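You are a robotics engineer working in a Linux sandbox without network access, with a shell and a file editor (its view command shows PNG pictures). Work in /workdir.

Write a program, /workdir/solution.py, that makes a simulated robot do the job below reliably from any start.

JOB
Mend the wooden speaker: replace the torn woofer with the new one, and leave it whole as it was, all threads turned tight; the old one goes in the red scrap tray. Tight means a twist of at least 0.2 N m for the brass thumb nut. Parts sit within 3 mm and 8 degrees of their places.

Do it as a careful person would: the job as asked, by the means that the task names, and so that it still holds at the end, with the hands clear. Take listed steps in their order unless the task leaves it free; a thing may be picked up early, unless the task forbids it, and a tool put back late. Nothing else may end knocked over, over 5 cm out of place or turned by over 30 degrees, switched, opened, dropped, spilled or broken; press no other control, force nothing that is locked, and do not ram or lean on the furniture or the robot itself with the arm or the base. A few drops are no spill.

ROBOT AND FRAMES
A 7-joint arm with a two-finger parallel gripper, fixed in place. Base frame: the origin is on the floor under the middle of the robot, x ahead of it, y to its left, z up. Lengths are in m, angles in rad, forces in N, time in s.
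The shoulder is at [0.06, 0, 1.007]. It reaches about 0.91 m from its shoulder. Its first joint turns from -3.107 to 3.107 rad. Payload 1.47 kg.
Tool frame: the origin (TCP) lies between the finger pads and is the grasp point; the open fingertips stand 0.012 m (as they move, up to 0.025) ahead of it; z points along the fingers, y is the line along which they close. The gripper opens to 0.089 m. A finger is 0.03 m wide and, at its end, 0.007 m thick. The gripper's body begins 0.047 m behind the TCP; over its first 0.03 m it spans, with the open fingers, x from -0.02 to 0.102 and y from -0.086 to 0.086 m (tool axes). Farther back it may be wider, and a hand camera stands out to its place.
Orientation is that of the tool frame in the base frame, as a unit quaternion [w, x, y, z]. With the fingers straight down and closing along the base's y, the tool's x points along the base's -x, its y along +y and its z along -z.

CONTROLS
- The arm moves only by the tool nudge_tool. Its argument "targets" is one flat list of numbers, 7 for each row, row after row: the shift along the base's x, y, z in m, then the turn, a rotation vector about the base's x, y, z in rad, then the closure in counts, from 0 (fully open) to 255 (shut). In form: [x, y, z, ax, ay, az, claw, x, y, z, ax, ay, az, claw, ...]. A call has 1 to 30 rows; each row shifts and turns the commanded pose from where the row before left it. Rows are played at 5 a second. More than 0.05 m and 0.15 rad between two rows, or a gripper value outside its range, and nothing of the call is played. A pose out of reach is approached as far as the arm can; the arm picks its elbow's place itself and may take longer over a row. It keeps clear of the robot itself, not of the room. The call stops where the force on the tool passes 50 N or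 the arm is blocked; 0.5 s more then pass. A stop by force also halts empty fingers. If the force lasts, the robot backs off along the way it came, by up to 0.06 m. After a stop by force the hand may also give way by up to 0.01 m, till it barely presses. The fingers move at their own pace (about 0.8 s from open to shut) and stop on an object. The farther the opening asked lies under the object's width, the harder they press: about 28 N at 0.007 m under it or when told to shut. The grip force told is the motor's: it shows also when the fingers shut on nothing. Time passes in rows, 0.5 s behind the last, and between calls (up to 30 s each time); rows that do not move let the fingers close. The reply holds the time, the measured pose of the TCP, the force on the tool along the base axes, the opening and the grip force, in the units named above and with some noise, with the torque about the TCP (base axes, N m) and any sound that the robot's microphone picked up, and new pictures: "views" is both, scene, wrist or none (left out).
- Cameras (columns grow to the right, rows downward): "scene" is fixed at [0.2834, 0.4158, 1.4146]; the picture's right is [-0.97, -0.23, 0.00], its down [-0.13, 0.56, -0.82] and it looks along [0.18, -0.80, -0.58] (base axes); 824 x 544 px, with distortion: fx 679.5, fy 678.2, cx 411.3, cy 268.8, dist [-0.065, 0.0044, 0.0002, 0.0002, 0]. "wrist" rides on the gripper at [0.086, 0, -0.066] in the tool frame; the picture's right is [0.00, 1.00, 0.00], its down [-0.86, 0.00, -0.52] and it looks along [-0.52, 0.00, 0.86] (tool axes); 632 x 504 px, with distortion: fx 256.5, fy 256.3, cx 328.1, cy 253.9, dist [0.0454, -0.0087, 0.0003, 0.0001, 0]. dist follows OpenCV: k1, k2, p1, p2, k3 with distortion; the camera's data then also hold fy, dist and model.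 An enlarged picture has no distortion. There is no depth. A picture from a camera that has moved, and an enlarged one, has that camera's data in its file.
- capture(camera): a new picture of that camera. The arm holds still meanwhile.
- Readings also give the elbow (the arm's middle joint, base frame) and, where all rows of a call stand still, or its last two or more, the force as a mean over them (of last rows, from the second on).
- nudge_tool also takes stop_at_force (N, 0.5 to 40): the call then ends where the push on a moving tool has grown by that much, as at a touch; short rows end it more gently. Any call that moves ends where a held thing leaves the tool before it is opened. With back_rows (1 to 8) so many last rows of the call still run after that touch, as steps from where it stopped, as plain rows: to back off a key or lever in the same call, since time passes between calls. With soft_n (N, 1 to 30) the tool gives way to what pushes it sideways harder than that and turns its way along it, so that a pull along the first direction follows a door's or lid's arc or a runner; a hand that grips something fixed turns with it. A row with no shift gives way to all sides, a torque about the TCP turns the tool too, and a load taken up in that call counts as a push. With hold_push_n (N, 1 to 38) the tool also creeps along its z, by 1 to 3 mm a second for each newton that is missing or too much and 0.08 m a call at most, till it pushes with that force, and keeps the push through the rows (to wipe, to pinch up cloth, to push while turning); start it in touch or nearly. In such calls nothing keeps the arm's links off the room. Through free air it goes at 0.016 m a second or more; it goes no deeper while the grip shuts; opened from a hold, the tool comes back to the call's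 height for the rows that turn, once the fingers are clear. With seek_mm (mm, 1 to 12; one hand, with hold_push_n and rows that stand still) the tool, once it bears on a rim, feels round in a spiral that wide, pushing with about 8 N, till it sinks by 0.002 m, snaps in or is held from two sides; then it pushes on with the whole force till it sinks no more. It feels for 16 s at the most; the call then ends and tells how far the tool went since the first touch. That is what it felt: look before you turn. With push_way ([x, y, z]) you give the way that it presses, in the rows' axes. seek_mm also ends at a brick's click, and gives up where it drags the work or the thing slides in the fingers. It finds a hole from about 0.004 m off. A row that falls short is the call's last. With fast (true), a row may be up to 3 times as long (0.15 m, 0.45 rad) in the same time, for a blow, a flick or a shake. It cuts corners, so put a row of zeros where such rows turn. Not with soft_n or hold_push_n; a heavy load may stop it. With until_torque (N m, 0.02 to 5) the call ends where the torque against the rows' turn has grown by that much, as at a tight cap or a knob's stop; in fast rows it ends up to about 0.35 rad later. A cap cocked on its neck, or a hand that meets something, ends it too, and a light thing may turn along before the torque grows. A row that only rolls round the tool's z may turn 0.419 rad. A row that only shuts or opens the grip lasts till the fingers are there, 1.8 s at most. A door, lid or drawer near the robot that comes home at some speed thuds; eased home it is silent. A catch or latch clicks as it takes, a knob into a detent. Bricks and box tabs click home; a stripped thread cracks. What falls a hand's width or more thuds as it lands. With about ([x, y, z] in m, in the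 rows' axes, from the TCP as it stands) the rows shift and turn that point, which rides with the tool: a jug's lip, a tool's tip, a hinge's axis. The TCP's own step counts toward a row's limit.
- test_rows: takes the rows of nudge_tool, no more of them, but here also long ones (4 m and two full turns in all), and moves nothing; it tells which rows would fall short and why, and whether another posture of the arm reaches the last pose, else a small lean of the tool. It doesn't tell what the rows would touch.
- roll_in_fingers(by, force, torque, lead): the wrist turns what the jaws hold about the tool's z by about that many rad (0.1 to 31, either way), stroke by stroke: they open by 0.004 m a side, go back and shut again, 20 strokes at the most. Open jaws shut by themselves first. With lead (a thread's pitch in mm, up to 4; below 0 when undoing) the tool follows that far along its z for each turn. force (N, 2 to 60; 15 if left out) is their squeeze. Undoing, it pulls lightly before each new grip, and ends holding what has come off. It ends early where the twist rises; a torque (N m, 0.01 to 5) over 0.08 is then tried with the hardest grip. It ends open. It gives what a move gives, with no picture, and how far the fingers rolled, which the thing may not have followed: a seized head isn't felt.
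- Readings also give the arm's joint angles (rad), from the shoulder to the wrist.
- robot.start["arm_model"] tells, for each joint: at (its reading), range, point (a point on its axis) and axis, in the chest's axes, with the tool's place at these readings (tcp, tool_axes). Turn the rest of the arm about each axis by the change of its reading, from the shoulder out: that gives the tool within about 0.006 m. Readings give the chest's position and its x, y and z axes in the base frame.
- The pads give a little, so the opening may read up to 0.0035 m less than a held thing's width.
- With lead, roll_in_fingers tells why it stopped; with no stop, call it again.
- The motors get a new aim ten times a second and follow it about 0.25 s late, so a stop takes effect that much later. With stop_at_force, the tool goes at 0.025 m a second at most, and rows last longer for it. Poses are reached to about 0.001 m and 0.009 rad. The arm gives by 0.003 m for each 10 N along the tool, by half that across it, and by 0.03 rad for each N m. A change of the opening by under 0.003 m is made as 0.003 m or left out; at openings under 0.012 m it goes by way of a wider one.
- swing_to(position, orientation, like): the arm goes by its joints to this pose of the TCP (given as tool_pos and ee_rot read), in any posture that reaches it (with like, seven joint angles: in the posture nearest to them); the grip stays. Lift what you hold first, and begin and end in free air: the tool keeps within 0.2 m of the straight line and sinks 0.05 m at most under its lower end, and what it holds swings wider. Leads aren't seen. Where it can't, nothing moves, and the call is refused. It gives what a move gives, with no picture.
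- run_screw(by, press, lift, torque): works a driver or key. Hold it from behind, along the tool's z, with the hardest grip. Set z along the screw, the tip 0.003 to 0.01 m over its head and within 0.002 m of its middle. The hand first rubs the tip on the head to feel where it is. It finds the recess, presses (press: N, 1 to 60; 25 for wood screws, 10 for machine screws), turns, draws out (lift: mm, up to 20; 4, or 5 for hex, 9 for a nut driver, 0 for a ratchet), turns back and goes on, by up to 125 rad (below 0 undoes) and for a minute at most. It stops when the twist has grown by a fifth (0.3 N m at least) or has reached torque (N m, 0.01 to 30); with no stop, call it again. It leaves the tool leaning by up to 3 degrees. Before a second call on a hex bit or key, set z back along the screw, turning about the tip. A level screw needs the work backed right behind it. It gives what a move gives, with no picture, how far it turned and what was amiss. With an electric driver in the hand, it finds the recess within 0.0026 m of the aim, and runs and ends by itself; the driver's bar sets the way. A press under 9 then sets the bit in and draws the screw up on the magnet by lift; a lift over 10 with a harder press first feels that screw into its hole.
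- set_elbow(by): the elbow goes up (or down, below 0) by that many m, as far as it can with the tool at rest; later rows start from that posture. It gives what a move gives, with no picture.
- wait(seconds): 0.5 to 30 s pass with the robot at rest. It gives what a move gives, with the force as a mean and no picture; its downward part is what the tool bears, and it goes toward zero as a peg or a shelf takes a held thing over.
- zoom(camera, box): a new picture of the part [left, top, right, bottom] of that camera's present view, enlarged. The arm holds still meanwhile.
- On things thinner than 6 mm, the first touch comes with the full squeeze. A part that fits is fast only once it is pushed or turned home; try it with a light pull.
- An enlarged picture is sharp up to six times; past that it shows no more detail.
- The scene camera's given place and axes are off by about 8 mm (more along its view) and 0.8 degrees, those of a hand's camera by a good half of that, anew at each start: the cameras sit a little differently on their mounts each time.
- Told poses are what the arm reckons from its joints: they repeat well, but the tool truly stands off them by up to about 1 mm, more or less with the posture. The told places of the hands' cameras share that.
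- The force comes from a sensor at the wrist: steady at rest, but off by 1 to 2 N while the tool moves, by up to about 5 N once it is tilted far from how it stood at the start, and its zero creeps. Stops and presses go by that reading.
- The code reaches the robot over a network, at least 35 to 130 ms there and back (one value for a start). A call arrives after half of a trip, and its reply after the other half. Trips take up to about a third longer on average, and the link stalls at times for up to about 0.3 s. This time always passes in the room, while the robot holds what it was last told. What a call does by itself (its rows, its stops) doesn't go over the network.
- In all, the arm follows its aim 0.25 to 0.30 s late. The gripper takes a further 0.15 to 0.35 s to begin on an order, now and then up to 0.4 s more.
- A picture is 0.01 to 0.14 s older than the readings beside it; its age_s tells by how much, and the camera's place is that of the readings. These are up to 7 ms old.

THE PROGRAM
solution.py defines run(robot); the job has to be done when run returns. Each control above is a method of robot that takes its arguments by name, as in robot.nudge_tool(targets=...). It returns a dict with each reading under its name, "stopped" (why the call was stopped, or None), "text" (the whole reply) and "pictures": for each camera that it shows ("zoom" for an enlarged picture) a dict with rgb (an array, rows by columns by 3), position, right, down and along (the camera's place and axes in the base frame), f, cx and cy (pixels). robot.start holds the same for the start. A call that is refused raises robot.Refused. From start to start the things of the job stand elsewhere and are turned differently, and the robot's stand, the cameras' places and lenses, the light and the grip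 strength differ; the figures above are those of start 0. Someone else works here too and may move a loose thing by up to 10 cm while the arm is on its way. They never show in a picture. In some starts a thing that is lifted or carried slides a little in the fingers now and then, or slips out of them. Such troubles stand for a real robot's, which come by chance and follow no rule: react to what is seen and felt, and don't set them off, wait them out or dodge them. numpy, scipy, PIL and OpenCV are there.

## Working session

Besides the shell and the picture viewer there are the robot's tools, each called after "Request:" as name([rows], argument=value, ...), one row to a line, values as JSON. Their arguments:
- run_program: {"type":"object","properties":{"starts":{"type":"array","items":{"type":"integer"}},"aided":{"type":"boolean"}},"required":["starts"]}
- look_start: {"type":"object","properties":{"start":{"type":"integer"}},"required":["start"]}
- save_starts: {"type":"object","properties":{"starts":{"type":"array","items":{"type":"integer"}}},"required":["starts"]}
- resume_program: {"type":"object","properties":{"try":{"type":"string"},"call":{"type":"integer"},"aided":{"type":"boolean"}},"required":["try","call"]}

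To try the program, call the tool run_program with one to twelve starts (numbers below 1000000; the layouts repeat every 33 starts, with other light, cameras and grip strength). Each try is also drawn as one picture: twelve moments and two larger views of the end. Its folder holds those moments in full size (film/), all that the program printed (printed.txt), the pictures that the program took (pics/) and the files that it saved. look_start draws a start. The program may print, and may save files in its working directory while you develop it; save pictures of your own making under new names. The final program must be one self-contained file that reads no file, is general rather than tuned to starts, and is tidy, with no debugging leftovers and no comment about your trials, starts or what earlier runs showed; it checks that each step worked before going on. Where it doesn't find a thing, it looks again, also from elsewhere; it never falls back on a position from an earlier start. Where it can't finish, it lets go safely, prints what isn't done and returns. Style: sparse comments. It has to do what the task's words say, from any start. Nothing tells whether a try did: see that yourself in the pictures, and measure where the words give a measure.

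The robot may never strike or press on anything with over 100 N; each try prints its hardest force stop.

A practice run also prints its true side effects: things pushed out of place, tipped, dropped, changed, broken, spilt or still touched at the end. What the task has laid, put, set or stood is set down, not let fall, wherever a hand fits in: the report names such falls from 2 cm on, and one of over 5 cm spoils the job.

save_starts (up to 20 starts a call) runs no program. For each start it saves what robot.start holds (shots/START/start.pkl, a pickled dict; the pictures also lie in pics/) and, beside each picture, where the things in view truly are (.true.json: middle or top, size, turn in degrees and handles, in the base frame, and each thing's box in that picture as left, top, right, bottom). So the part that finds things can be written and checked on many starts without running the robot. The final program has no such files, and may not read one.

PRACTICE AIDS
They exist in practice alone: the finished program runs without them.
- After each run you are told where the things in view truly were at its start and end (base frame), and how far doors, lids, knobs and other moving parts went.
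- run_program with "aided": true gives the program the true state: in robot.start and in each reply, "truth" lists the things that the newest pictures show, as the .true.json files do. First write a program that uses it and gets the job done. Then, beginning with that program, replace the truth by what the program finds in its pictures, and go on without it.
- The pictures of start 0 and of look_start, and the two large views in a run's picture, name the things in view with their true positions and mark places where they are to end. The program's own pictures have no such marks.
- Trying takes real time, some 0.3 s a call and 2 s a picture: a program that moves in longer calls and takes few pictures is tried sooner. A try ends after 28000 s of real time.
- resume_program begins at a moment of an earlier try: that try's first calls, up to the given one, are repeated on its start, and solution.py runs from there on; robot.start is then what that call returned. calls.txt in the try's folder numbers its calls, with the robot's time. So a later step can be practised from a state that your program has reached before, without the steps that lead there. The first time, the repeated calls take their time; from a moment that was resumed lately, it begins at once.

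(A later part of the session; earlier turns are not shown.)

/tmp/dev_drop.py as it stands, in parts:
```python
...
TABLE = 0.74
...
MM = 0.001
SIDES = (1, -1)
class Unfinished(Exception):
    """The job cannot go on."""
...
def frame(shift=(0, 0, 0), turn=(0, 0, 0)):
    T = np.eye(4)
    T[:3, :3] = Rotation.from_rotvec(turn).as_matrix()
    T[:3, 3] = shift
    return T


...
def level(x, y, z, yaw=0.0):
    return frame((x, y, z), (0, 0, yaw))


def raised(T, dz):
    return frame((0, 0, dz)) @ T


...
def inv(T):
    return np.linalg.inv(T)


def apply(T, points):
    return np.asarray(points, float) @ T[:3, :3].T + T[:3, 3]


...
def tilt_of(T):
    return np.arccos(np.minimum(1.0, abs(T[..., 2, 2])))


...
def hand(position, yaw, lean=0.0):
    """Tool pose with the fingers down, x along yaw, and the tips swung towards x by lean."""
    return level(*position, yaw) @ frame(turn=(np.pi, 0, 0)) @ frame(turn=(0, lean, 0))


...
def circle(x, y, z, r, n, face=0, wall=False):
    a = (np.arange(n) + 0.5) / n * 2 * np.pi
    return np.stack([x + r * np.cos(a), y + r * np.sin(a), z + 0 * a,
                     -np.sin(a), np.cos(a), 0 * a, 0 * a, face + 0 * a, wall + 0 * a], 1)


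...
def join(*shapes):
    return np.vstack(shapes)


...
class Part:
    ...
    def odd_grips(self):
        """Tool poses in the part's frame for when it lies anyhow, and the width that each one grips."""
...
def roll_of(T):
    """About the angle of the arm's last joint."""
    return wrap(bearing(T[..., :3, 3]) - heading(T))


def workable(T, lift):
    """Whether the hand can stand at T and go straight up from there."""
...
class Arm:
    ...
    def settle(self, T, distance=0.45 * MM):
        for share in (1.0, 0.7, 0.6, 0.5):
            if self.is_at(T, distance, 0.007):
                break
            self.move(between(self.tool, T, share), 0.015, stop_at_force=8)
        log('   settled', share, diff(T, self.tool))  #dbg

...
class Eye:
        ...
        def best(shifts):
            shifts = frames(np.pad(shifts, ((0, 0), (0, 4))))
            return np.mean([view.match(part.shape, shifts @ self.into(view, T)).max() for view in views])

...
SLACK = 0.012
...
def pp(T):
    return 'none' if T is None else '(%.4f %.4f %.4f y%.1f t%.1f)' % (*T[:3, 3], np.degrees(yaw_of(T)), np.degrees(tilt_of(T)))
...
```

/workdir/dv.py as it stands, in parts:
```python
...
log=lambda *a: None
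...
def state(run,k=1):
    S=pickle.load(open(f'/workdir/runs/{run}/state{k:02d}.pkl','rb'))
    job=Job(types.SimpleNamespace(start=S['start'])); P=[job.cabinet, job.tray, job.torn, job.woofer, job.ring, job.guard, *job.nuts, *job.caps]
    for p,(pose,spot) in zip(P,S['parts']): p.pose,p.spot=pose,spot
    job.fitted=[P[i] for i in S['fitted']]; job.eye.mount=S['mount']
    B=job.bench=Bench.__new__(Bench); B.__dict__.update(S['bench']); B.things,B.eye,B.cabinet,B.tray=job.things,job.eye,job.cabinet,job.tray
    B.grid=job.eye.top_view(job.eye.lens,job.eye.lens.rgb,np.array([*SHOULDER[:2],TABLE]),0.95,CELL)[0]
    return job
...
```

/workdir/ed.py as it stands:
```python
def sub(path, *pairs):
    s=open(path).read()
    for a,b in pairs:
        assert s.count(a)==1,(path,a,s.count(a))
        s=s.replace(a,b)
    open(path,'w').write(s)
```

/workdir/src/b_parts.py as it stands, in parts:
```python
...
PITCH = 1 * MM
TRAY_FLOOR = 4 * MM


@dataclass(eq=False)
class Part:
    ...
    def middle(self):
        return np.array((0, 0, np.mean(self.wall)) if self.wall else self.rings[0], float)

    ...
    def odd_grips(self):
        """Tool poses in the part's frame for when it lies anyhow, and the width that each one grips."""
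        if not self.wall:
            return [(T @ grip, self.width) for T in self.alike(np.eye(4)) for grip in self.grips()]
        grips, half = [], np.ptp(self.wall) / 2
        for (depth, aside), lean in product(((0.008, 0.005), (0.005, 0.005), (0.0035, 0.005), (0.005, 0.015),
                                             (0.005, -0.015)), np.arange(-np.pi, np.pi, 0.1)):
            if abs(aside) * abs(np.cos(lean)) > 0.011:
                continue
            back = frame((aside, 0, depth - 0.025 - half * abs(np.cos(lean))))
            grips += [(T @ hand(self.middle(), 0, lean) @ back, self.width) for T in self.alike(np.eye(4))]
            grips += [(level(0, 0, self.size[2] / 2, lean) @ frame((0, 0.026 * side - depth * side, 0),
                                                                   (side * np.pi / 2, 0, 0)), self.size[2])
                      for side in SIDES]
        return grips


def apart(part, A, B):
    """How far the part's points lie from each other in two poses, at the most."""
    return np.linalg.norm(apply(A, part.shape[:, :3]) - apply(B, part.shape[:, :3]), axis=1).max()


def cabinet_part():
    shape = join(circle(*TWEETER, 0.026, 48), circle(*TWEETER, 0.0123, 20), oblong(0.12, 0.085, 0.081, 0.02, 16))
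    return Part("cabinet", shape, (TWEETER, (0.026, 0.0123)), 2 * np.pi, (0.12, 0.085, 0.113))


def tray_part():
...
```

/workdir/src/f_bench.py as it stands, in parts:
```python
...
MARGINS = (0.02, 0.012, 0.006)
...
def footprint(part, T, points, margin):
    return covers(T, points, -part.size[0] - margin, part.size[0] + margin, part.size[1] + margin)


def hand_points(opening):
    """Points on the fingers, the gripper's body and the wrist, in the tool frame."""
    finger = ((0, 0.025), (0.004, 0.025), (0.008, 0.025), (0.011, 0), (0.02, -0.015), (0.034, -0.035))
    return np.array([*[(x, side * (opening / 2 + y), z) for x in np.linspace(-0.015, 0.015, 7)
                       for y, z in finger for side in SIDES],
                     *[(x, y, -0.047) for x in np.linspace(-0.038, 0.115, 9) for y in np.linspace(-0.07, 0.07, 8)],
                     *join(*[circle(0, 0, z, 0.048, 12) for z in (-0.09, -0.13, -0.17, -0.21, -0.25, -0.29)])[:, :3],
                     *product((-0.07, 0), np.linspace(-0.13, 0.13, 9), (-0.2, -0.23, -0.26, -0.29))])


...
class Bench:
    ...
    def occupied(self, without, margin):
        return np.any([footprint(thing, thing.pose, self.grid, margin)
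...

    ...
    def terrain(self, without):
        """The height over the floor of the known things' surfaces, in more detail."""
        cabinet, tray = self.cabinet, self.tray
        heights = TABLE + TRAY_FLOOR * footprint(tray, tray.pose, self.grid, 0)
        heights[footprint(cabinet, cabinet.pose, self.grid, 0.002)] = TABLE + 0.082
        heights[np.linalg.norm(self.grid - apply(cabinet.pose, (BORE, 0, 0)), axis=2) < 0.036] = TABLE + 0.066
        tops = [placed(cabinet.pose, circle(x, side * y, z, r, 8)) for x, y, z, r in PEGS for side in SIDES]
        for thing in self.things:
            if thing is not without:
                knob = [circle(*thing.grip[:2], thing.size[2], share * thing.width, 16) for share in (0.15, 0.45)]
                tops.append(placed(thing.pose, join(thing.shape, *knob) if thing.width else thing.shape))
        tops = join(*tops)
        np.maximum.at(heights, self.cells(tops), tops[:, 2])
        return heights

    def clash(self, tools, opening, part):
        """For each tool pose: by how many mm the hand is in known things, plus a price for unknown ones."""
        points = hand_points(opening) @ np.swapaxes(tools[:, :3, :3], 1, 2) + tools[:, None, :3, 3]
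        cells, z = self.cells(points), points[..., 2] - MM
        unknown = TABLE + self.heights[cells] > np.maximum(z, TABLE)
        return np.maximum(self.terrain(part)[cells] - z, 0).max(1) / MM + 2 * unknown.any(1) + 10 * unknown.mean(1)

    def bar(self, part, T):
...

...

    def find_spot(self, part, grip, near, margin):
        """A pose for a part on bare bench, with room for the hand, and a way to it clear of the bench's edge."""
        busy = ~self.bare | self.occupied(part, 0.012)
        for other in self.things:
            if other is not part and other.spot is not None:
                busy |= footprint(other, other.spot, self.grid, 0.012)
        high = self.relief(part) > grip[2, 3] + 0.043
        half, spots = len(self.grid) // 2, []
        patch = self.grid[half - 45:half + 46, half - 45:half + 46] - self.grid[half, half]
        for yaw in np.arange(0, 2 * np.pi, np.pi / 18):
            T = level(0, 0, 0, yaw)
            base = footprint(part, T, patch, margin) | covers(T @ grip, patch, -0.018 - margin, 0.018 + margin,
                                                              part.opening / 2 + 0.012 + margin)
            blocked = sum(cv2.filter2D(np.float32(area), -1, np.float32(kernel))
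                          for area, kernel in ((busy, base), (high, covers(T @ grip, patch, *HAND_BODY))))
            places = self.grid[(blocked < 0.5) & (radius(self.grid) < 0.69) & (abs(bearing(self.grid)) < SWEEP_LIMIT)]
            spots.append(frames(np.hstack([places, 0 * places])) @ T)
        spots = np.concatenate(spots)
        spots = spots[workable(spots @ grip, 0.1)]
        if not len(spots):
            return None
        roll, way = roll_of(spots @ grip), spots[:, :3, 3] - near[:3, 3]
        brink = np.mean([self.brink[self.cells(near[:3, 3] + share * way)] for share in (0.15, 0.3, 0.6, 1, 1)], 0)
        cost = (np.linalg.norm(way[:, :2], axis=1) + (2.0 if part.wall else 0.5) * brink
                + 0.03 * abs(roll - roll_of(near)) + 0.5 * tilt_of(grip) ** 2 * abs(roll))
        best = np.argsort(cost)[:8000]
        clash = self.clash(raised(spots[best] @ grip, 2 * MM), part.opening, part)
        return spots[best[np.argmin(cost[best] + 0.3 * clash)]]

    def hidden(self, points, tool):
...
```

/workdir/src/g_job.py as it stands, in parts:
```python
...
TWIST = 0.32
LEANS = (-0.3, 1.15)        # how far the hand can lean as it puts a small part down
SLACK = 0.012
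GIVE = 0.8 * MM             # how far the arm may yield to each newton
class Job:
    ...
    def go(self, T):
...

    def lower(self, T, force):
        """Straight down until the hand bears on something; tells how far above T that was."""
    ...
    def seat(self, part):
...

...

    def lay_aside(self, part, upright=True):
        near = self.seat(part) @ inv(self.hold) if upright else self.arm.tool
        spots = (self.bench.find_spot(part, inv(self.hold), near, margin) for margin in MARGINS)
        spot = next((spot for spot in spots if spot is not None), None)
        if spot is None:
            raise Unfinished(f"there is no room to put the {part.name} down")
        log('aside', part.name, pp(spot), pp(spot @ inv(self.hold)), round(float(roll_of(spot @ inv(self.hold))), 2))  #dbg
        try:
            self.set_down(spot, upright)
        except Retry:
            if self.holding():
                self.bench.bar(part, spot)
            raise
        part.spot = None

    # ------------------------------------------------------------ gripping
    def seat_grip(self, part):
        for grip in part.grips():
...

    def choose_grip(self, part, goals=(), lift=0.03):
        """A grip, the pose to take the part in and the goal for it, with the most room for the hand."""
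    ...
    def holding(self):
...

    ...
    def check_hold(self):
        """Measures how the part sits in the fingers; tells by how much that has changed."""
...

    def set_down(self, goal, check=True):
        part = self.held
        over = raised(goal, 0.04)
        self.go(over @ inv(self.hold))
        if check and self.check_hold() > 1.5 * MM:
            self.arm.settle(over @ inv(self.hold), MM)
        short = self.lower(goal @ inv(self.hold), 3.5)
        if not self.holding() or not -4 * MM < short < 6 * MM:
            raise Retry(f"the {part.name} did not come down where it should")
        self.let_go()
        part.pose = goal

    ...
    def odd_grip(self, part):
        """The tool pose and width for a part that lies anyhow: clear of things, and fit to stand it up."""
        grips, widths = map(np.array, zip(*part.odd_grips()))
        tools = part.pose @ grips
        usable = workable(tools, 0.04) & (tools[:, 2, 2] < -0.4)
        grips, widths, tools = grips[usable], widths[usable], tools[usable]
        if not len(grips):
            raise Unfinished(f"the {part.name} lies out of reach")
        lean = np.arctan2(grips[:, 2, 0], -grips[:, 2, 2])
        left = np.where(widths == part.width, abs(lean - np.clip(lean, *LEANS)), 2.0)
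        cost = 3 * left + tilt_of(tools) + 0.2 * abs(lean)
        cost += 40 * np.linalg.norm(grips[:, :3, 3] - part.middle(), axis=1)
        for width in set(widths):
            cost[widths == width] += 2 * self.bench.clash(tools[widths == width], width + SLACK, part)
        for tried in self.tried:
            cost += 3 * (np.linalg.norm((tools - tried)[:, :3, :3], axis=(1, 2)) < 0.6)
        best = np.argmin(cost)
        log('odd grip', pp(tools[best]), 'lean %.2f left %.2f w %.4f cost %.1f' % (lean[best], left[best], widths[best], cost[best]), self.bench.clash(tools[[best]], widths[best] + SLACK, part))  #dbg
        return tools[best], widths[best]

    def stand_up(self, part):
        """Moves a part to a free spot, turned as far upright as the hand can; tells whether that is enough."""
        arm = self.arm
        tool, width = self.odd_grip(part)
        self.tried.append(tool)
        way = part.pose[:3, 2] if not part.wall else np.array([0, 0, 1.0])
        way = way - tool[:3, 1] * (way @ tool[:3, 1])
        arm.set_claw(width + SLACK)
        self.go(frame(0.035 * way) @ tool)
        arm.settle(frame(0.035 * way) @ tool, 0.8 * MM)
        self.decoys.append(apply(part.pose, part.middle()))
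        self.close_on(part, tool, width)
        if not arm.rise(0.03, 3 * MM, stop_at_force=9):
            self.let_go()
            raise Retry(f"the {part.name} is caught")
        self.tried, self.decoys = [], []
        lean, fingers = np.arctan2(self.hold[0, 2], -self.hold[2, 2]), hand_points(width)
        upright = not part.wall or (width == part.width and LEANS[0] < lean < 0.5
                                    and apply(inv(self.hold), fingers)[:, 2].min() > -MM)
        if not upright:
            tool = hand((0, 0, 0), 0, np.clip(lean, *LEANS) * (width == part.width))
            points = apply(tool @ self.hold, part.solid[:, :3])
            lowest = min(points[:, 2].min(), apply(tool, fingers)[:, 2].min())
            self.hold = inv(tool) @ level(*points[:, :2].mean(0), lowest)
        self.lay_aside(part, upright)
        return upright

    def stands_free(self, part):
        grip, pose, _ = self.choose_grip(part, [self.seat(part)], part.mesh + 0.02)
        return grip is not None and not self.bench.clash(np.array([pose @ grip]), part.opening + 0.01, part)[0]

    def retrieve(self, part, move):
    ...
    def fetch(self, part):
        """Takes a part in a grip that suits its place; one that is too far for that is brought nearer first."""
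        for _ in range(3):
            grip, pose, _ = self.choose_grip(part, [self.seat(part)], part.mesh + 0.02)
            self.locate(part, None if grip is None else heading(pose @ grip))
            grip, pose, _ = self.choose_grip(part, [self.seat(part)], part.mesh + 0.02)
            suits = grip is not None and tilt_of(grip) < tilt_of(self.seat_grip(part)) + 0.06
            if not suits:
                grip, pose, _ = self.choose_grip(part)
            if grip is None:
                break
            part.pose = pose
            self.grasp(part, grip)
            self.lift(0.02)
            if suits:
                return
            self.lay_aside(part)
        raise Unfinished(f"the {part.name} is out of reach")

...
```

```bash
cd /workdir && python - <<'E'
from ed import sub
sub('src/b_parts.py',
('''TRAY_FLOOR = 4 * MM
''','''TRAY_FLOOR = 4 * MM
LEANS = np.arange(-0.3, 1.16, 0.05)     # how the hand can lean as it puts a part down
'''),
('''                      for side in SIDES]
        return grips
''','''                      for side in SIDES]
        return grips

    def landings(self, grips):
        """For each lean and grip: the point of the bench under the part, from the TCP, and a price
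        for letting go of it askew or aloft."""
        poses = np.array([hand((0, 0, 0), 0, lean) for lean in LEANS])[:, None] @ inv(grips)
        points = self.solid[::2, :3] if self.wall else np.zeros((1, 3))
        foot = (poses[..., 2, :3] @ points.T).min(-1) + poses[..., 2, 3]
        fall = np.maximum(foot + (0.025 * np.cos(LEANS) + 0.015 * abs(np.sin(LEANS)))[:, None], 0)
        under = poses[..., :3, :3] @ self.middle() + poses[..., :3, 3]
        under[..., 2] = foot - fall
        return under, 3 * np.arccos(np.clip(poses[..., 2, 2], -1, 1)) + 400 * fall + 0.2 * abs(LEANS)[:, None]
'''))
sub('src/f_bench.py',
('''                     *[(x, y, -0.047) for x in np.linspace(-0.038, 0.115, 9) for y in np.linspace(-0.07, 0.07, 8)],
                     *join(*[circle(0, 0, z, 0.048, 12) for z in (-0.09, -0.13, -0.17, -0.21, -0.25, -0.29)])[:, :3],
''','''                     *product(np.linspace(-0.03, 0.105, 7), np.linspace(-0.062, 0.062, 6), [-0.047]),
                     *join(*[circle(0, 0, z, 0.044, 12) for z in np.linspace(-0.07, -0.29, 10)])[:, :3],
'''),
('''        heights = TABLE + TRAY_FLOOR * footprint(tray, tray.pose, self.grid, 0)
''','''        heights = TABLE + 0.03 * footprint(tray, tray.pose, self.grid, 0.001)
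        heights[footprint(tray, tray.pose, self.grid, -0.005)] = TABLE + TRAY_FLOOR
'''),
('''        points = hand_points(opening) @ np.swapaxes(tools[:, :3, :3], 1, 2) + tools[:, None, :3, 3]
        cells, z = self.cells(points), points[..., 2] - MM
        unknown = TABLE + self.heights[cells] > np.maximum(z, TABLE)
        return np.maximum(self.terrain(part)[cells] - z, 0).max(1) / MM + 2 * unknown.any(1) + 10 * unknown.mean(1)
''','''        local, terrain = hand_points(opening), self.terrain(part)
        points = local @ np.swapaxes(tools[:, :3, :3], 1, 2) + tools[:, None, :3, 3]
        cells, z = self.cells(points), points[..., 2] - MM
        ground = np.where(local[:, 2] > -0.04, terrain[cells], ndimage.maximum_filter(terrain, 5)[cells])
        unknown = TABLE + self.heights[cells] > np.maximum(z, TABLE)
        return np.maximum(ground - z, 0).max(1) / MM + 2 * unknown.any(1) + 10 * unknown.mean(1)
'''),
('''    def find_spot(self, part, grip, near, margin):
        """A pose for a part on bare bench, with room for the hand, and a way to it clear of the bench's edge."""
        busy = ~self.bare | self.occupied(part, 0.012)
        for other in self.things:
            if other is not part and other.spot is not None:
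                busy |= footprint(other, other.spot, self.grid, 0.012)
''','''    def reserved(self, without, margin):
        return np.any([footprint(thing, thing.spot, self.grid, margin) for thing in self.things
                       if thing is not without and thing.spot is not None] + [np.zeros_like(self.bare)], 0)

    def find_spot(self, part, grip, near, margin, heed_plans=True):
        """A pose for a part on bare bench, with room for the hand, and a way to it clear of the bench's edge."""
        busy = ~self.bare | self.occupied(part, 0.012) | self.reserved(part, 0.012) & heed_plans
'''),
('''        best = np.argsort(cost)[:8000]
        clash = self.clash(raised(spots[best] @ grip, 2 * MM), part.opening, part)
        return spots[best[np.argmin(cost[best] + 0.3 * clash)]]
''','''        best = np.argsort(cost)[np.unique(np.geomspace(1, len(cost), 16000).astype(int)) - 1]
        clash = self.clash(raised(spots[best] @ grip, 2 * MM), part.opening, part)
        cost = cost[best] + clash * (30 if part.wall and tilt_of(grip) > 0.5 else 0.3)
        return spots[best[np.argmin(cost)]] if cost.min() < 10 else None
'''))
sub('src/g_job.py',
('''LEANS = (-0.3, 1.15)        # how far the hand can lean as it puts a small part down
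''',''),
('''    def lay_aside(self, part, upright=True):
        near = self.seat(part) @ inv(self.hold) if upright else self.arm.tool
        spots = (self.bench.find_spot(part, inv(self.hold), near, margin) for margin in MARGINS)
        spot = next((spot for spot in spots if spot is not None), None)
        if spot is None:
            raise Unfinished(f"there is no room to put the {part.name} down")
        log('aside', part.name, pp(spot), pp(spot @ inv(self.hold)), round(float(roll_of(spot @ inv(self.hold))), 2))  #dbg
        try:
            self.set_down(spot, upright)
        except Retry:
            if self.holding():
                self.bench.bar(part, spot)
            raise
        part.spot = None
''','''    def free_spot(self, part, grip, near):
        spots = (self.bench.find_spot(part, grip, near, margin, heed) for heed in (True, False) for margin in MARGINS)
        return next((spot for spot in spots if spot is not None), None)

    def lay_aside(self, part):
        """Puts the held part on a free spot, as nearly upright as the hand can turn it; tells whether it stands."""
        grips = [inv(self.hold)]
        stands = not part.wall or (tilt_of(grips[0]) < 0.5 and self.hold[2, 2] < 0
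                                   and self.hold[0, 2] > LEANS[0]
                                   and apply(grips[0], hand_points(self.width))[:, 2].min() > -MM)
        if not stands:
            under, price = part.landings(np.array(grips))
            grips = [hand(-under[k, 0], 0, LEANS[k]) for k in np.argsort(price[:, 0])]
        for grip in grips:
            spot = self.free_spot(part, grip, self.seat(part) @ grip if stands else self.arm.tool)
            if spot is not None:
                break
        else:
            raise Unfinished(f"there is no room to put the {part.name} down")
        log('aside', part.name, pp(spot), pp(spot @ grip), round(float(roll_of(spot @ grip)), 2), stands)  #dbg
        try:
            self.set_down(spot, None if stands else grip)
        except Retry:
            if self.holding():
                self.bench.bar(part, spot)
            raise
        part.spot = None
        return stands
'''),
('''    def set_down(self, goal, check=True):
        part = self.held
        over = raised(goal, 0.04)
        self.go(over @ inv(self.hold))
        if check and self.check_hold() > 1.5 * MM:
            self.arm.settle(over @ inv(self.hold), MM)
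        short = self.lower(goal @ inv(self.hold), 3.5)
''','''    def set_down(self, goal, grip=None):
        """Sets the held part down by the given grip, or else as it is seen to sit in the fingers."""
        part, over = self.held, raised(goal, 0.04)
        self.go(over @ (inv(self.hold) if grip is None else grip))
        if grip is None:
            if self.check_hold() > 1.5 * MM:
                self.arm.settle(over @ inv(self.hold), MM)
            grip = inv(self.hold)
        short = self.lower(goal @ grip, 3.5)
'''),
('''        lean = np.arctan2(grips[:, 2, 0], -grips[:, 2, 2])
        left = np.where(widths == part.width, abs(lean - np.clip(lean, *LEANS)), 2.0)
        cost = 3 * left + tilt_of(tools) + 0.2 * abs(lean)
        cost += 40 * np.linalg.norm(grips[:, :3, 3] - part.middle(), axis=1)
''','''        cost = part.landings(grips)[1].min(0) + tilt_of(tools) + (widths != part.width)
        cost += 40 * np.linalg.norm(grips[:, :3, 3] - part.middle(), axis=1)
'''),
("""'lean %.2f left %.2f w %.4f cost %.1f' % (lean[best], left[best], widths[best], cost[best])""","""'landing %.2f w %.4f cost %.1f' % (part.landings(grips[[best]])[1].min(), widths[best], cost[best]), apply(inv(grips[best]), part.middle()) * 1000"""),
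('''        lean, fingers = np.arctan2(self.hold[0, 2], -self.hold[2, 2]), hand_points(width)
        upright = not part.wall or (width == part.width and LEANS[0] < lean < 0.5
                                    and apply(inv(self.hold), fingers)[:, 2].min() > -MM)
        if not upright:
            tool = hand((0, 0, 0), 0, np.clip(lean, *LEANS) * (width == part.width))
            points = apply(tool @ self.hold, part.solid[:, :3])
            lowest = min(points[:, 2].min(), apply(tool, fingers)[:, 2].min())
            self.hold = inv(tool) @ level(*points[:, :2].mean(0), lowest)
        self.lay_aside(part, upright)
        return upright
''','''        return self.lay_aside(part)
'''),
('''        grip, pose, _ = self.choose_grip(part, [self.seat(part)], part.mesh + 0.02)
        return grip is not None and not self.bench.clash(np.array([pose @ grip]), part.opening + 0.01, part)[0]
''','''        bench = self.bench
        grip, pose, _ = self.choose_grip(part, [self.seat(part)], part.mesh + 0.02)
        return (grip is not None and not bench.reserved(part, 0.04)[bench.cells(pose[:3, 3])]
                and not bench.clash(np.array([pose @ grip]), part.opening + 0.01, part)[0])
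'''),
('''            suits = grip is not None and tilt_of(grip) < tilt_of(self.seat_grip(part)) + 0.06
            if not suits:
                grip, pose, _ = self.choose_grip(part)
            if grip is None:
                break
''','''            suits = grip is not None and tilt_of(grip) < tilt_of(self.seat_grip(part)) + 0.06
            if not suits:
                other, other_pose, _ = self.choose_grip(part)
                if other is not None and self.free_spot(part, other, other_pose @ other) is not None:
                    grip, pose = other, other_pose
                else:
                    suits = True
            if grip is None:
                break
'''))
E
./build.sh final && python lint.py
cat > t33.py <<'E'
from dv import *
import time
# odd grips and landings for small parts in every attitude, on a roomy and on a tight bench
for run,k,xy in (('028_start48',3,(.125,.61)),('028_start116',16,(.667,.341)),('028_start116',11,(.667,.341))):
  job=state(run,k)
  for part in (job.caps[1],job.nuts[1]):
    if part in job.fitted: job.fitted.remove(part)
    old=part.pose
    for name,T in (('up',level(*xy,TABLE)),('side',level(*xy,TABLE+part.size[0],1.)@frame(turn=(0,np.pi/2,0))@frame(-part.middle())),('down',level(*xy,TABLE+part.size[2])@frame(turn=(0,np.pi,0)))):
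        part.pose=T; t0=time.time(); tool,w=job.odd_grip(part); t1=time.time()
        job.arm.tool=raised(tool,.03); job.held=part; job.hold=inv(tool)@T; job.width=w
        got=[]; job.set_down=lambda spot,grip: got.append((spot,grip))
        sp=part.spot; stands=job.lay_aside(part); part.spot=sp
        spot,grip=got[0]; grip=inv(job.hold) if grip is None else grip; P=spot@grip@job.hold
        print(run,part.name,name,'pick tilt %.2f w %.3f'%(tilt_of(tool),w),np.round(apply(job.hold,part.middle())*1000,1),'| put lean %.2f askew %.2f fall %.1f'%(tilt_of(grip),np.arccos(min(P[2,2],1)),(apply(P,part.solid[:,:3])[:,2].min()-TABLE)*1000),stands,spot[:2,3],'%.1f %.1f s'%(t1-t0,time.time()-t1))
    part.pose=old
E
python t33.py
```

```text
1788 solution.py
0 triple blanks
028_start48 black cap up pick tilt 0.04 w 0.016 [-5.  0. 25.] | put lean 0.04 askew 0.00 fall 0.0 True [0.08 0.58] 0.3 0.6 s
028_start48 black cap side pick tilt 0.55 w 0.016 [-15.   -0.   23.7] | put lean 1.15 askew 0.91 fall 0.0 False [0.08  0.575] 0.3 0.5 s
028_start48 black cap down pick tilt 0.58 w 0.016 [-5.   0.  26.7] | put lean 1.15 askew 1.41 fall 0.0 False [0.085 0.58 ] 0.3 0.5 s
028_start48 thumb nut up pick tilt 0.04 w 0.025 [-5.   0.  20.7] | put lean 0.04 askew 0.00 fall 0.0 True [0.495 0.53 ] 0.3 0.6 s
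028_start48 thumb nut side pick tilt 0.55 w 0.025 [-15.    0.   21.8] | put lean 1.15 askew 0.91 fall 0.0 False [0.07  0.585] 0.3 0.5 s
028_start48 thumb nut down pick tilt 0.08 w 0.025 [-5.   0.  23.7] | put lean 1.15 askew 1.91 fall 0.0 False [0.07 0.59] 0.3 0.5 s
028_start116 black cap up pick tilt 0.04 w 0.016 [-5.  0. 25.] | put lean 0.04 askew 0.00 fall 0.0 True [0.4 0.6] 0.3 0.6 s
028_start116 black cap side pick tilt 0.55 w 0.016 [-15.   -0.   23.7] | put lean 1.10 askew 0.96 fall -0.0 False [0.365 0.615] 0.3 2.9 s
028_start116 black cap down pick tilt 0.58 w 0.016 [-5.   0.  26.7] | put lean 0.95 askew 1.61 fall 0.0 False [0.675 0.3  ] 0.2 10.2 s
028_start116 thumb nut up pick tilt 0.04 w 0.025 [-5.   0.  20.7] | put lean 0.04 askew 0.00 fall 0.0 True [0.4 0.6] 0.2 0.5 s
028_start116 thumb nut side pick tilt 0.28 w 0.025 [-5.  -0.  21.8] | put lean 1.00 askew 0.66 fall -0.0 False [0.365 0.615] 0.3 7.9 s
028_start116 thumb nut down pick tilt 0.08 w 0.025 [-5.   0.  23.7] | put lean 1.00 askew 2.06 fall 0.0 False [0.37  0.615] 0.3 7.2 s
028_start116 black cap up pick tilt 0.04 w 0.016 [-5.  0. 25.] | put lean 0.04 askew 0.00 fall 0.0 True [0.4 0.6] 0.2 0.5 s
028_start116 black cap side pick tilt 0.55 w 0.016 [-15.   -0.   23.7] | put lean 1.10 askew 0.96 fall -0.0 False [0.365 0.615] 0.3 2.7 s
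028_start116 black cap down pick tilt 0.58 w 0.016 [-5.  -0.  26.7] | put lean 0.95 askew 1.61 fall 0.0 False [0.37  0.615] 0.2 9.6 s
028_start116 thumb nut up pick tilt 0.04 w 0.025 [-5.   0.  20.7] | put lean 0.04 askew 0.00 fall 0.0 True [0.385 0.605] 0.2 0.5 s
028_start116 thumb nut side pick tilt 0.32 w 0.025 [-15.   -0.   20.7] | put lean 1.10 askew 0.66 fall -0.0 False [0.36  0.615] 0.3 3.1 s
028_start116 thumb nut down pick tilt 0.08 w 0.025 [-5.   0.  23.7] | put lean 1.00 askew 2.06 fall 0.0 False [0.37  0.615] 0.2 7.3 s
```

```bash
cd /workdir && cat > t34.py <<'E'
from dv import *
job=state('028_start48',3); part=job.caps[1]; job.fitted.remove(part); xy=(.125,.61)
for yaw in (1.,2.5,-1.):
  part.pose=level(*xy,TABLE+part.size[0],yaw)@frame(turn=(0,np.pi/2,0))@frame(-part.middle())
  grips,widths=map(np.array,zip(*part.odd_grips())); tools=part.pose@grips
  ok=(tools[:,2,2]<-.4)&(widths==part.width); grips,tools=grips[ok],tools[ok]
  price=part.landings(grips)[1].min(0); cl=job.bench.clash(tools,part.width+SLACK,part); wk=workable(tools,.04)
  tot=price+tilt_of(tools)+2*cl
  for i in np.argsort(price+tilt_of(tools)+.2*cl)[:8]: print(yaw,'price %.2f tilt %.2f clash %.1f work %d roll %.2f'%(price[i],tilt_of(tools[i]),cl[i],wk[i],roll_of(tools[i])),apply(inv(grips[i]),part.middle())*1000)
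E
python t34.py
```

```text
1.0 price 0.56 tilt 0.31 clash 3.9 work 1 roll 0.46 [-5.     -0.     23.9587]
1.0 price 0.86 tilt 0.21 clash 3.0 work 1 roll 0.46 [-5.     -0.     23.1864]
1.0 price 1.16 tilt 0.11 clash 2.4 work 1 roll 0.46 [-5.     -0.     20.8972]
1.0 price 1.16 tilt 0.11 clash 2.4 work 1 roll 0.46 [-5.      0.     22.3972]
1.0 price 0.87 tilt 0.21 clash 3.5 work 1 roll 0.46 [-5.     -0.     21.6864]
1.0 price 1.16 tilt 0.11 clash 3.0 work 1 roll 0.45 [-15.      -0.      20.8972]
1.0 price 1.46 tilt 0.01 clash 2.3 work 1 roll 0.46 [-5.      0.     20.0991]
1.0 price 1.46 tilt 0.01 clash 2.3 work 1 roll 0.46 [-5.      0.     21.5991]
2.5 price 0.56 tilt 0.31 clash 2.5 work 1 roll -1.02 [-5.     -0.     23.9587]
2.5 price 0.33 tilt 0.41 clash 3.7 work 1 roll -1.02 [-5.      0.     24.7064]
2.5 price 0.86 tilt 0.21 clash 2.3 work 1 roll -1.02 [-5.     -0.     23.1864]
2.5 price 0.87 tilt 0.21 clash 2.7 work 1 roll -1.02 [-5.     -0.     21.6864]
2.5 price 0.24 tilt 0.51 clash 4.8 work 1 roll -1.01 [-5.      0.     25.4221]
2.5 price 1.16 tilt 0.11 clash 2.3 work 1 roll -1.02 [-5.      0.     22.3972]
2.5 price 1.16 tilt 0.11 clash 2.3 work 1 roll -1.03 [-5.     -0.     20.8972]
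2.5 price 1.16 tilt 0.11 clash 2.6 work 1 roll -1.01 [-15.      -0.      20.8972]
-1.0 price 0.56 tilt 0.31 clash 2.5 work 1 roll 2.45 [-5.     -0.     23.9587]
-1.0 price 0.33 tilt 0.41 clash 3.5 work 1 roll 2.45 [-5.      0.     24.7064]
-1.0 price 0.86 tilt 0.21 clash 2.2 work 1 roll 2.45 [-5.     -0.     23.1864]
-1.0 price 0.87 tilt 0.21 clash 2.6 work 1 roll 2.45 [-5.     -0.     21.6864]
-1.0 price 0.24 tilt 0.51 clash 4.7 work 1 roll 2.45 [-5.      0.     25.4221]
-1.0 price 1.16 tilt 0.11 clash 2.3 work 1 roll 2.46 [-5.     -0.     20.8972]
-1.0 price 1.16 tilt 0.11 clash 2.3 work 1 roll 2.46 [-5.      0.     22.3972]
-1.0 price 1.16 tilt 0.11 clash 2.5 work 1 roll 2.45 [-15.      -0.      20.8972]
```

```bash
cd /workdir && ls && wc -l src/*.py
```

```text
__pycache__
a.txt
all.txt
b.txt
base.py
body.py
build.sh
cal1.pkl
dd.py
dv.py
ed.py
ex_a.pkl
ex_b.pkl
found.pkl
geo.py
lay.py
lg.sh
lint.py
m.png
m0.png
m17.png
m2.png
m_scene.png
mk24.py
mont.py
o1.txt
o2.txt
pics
rl.sh
rows.pkl
runs
shots
show.py
solution.py
src
src_017
src_019
src_020
src_024
src_025b
start0
t1.py
t10.py
t11.py
t12.py
t13.py
t14.py
t15.py
t16.py
t17.py
t18.py
t19.py
t2.py
t20.py
t21.py
t22.py
t23.py
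t24.py
t25.py
t26.py
t27.py
t28.py
t29.py
t3.py
t30.py
t31.py
t32.py
t33.py
t34.py
t4.py
t5.py
t6.py
t7.py
t8.py
t9.py
vis.py
x4.pkl
x_drop.py
x_flip.py
x_survey.py
  127 src/a_core.py
  152 src/b_parts.py
  165 src/c_view.py
  167 src/d_arm.py
  228 src/e_eye.py
  198 src/f_bench.py
  781 src/g_job.py
  103 src/z_dev.py
 1921 total
```

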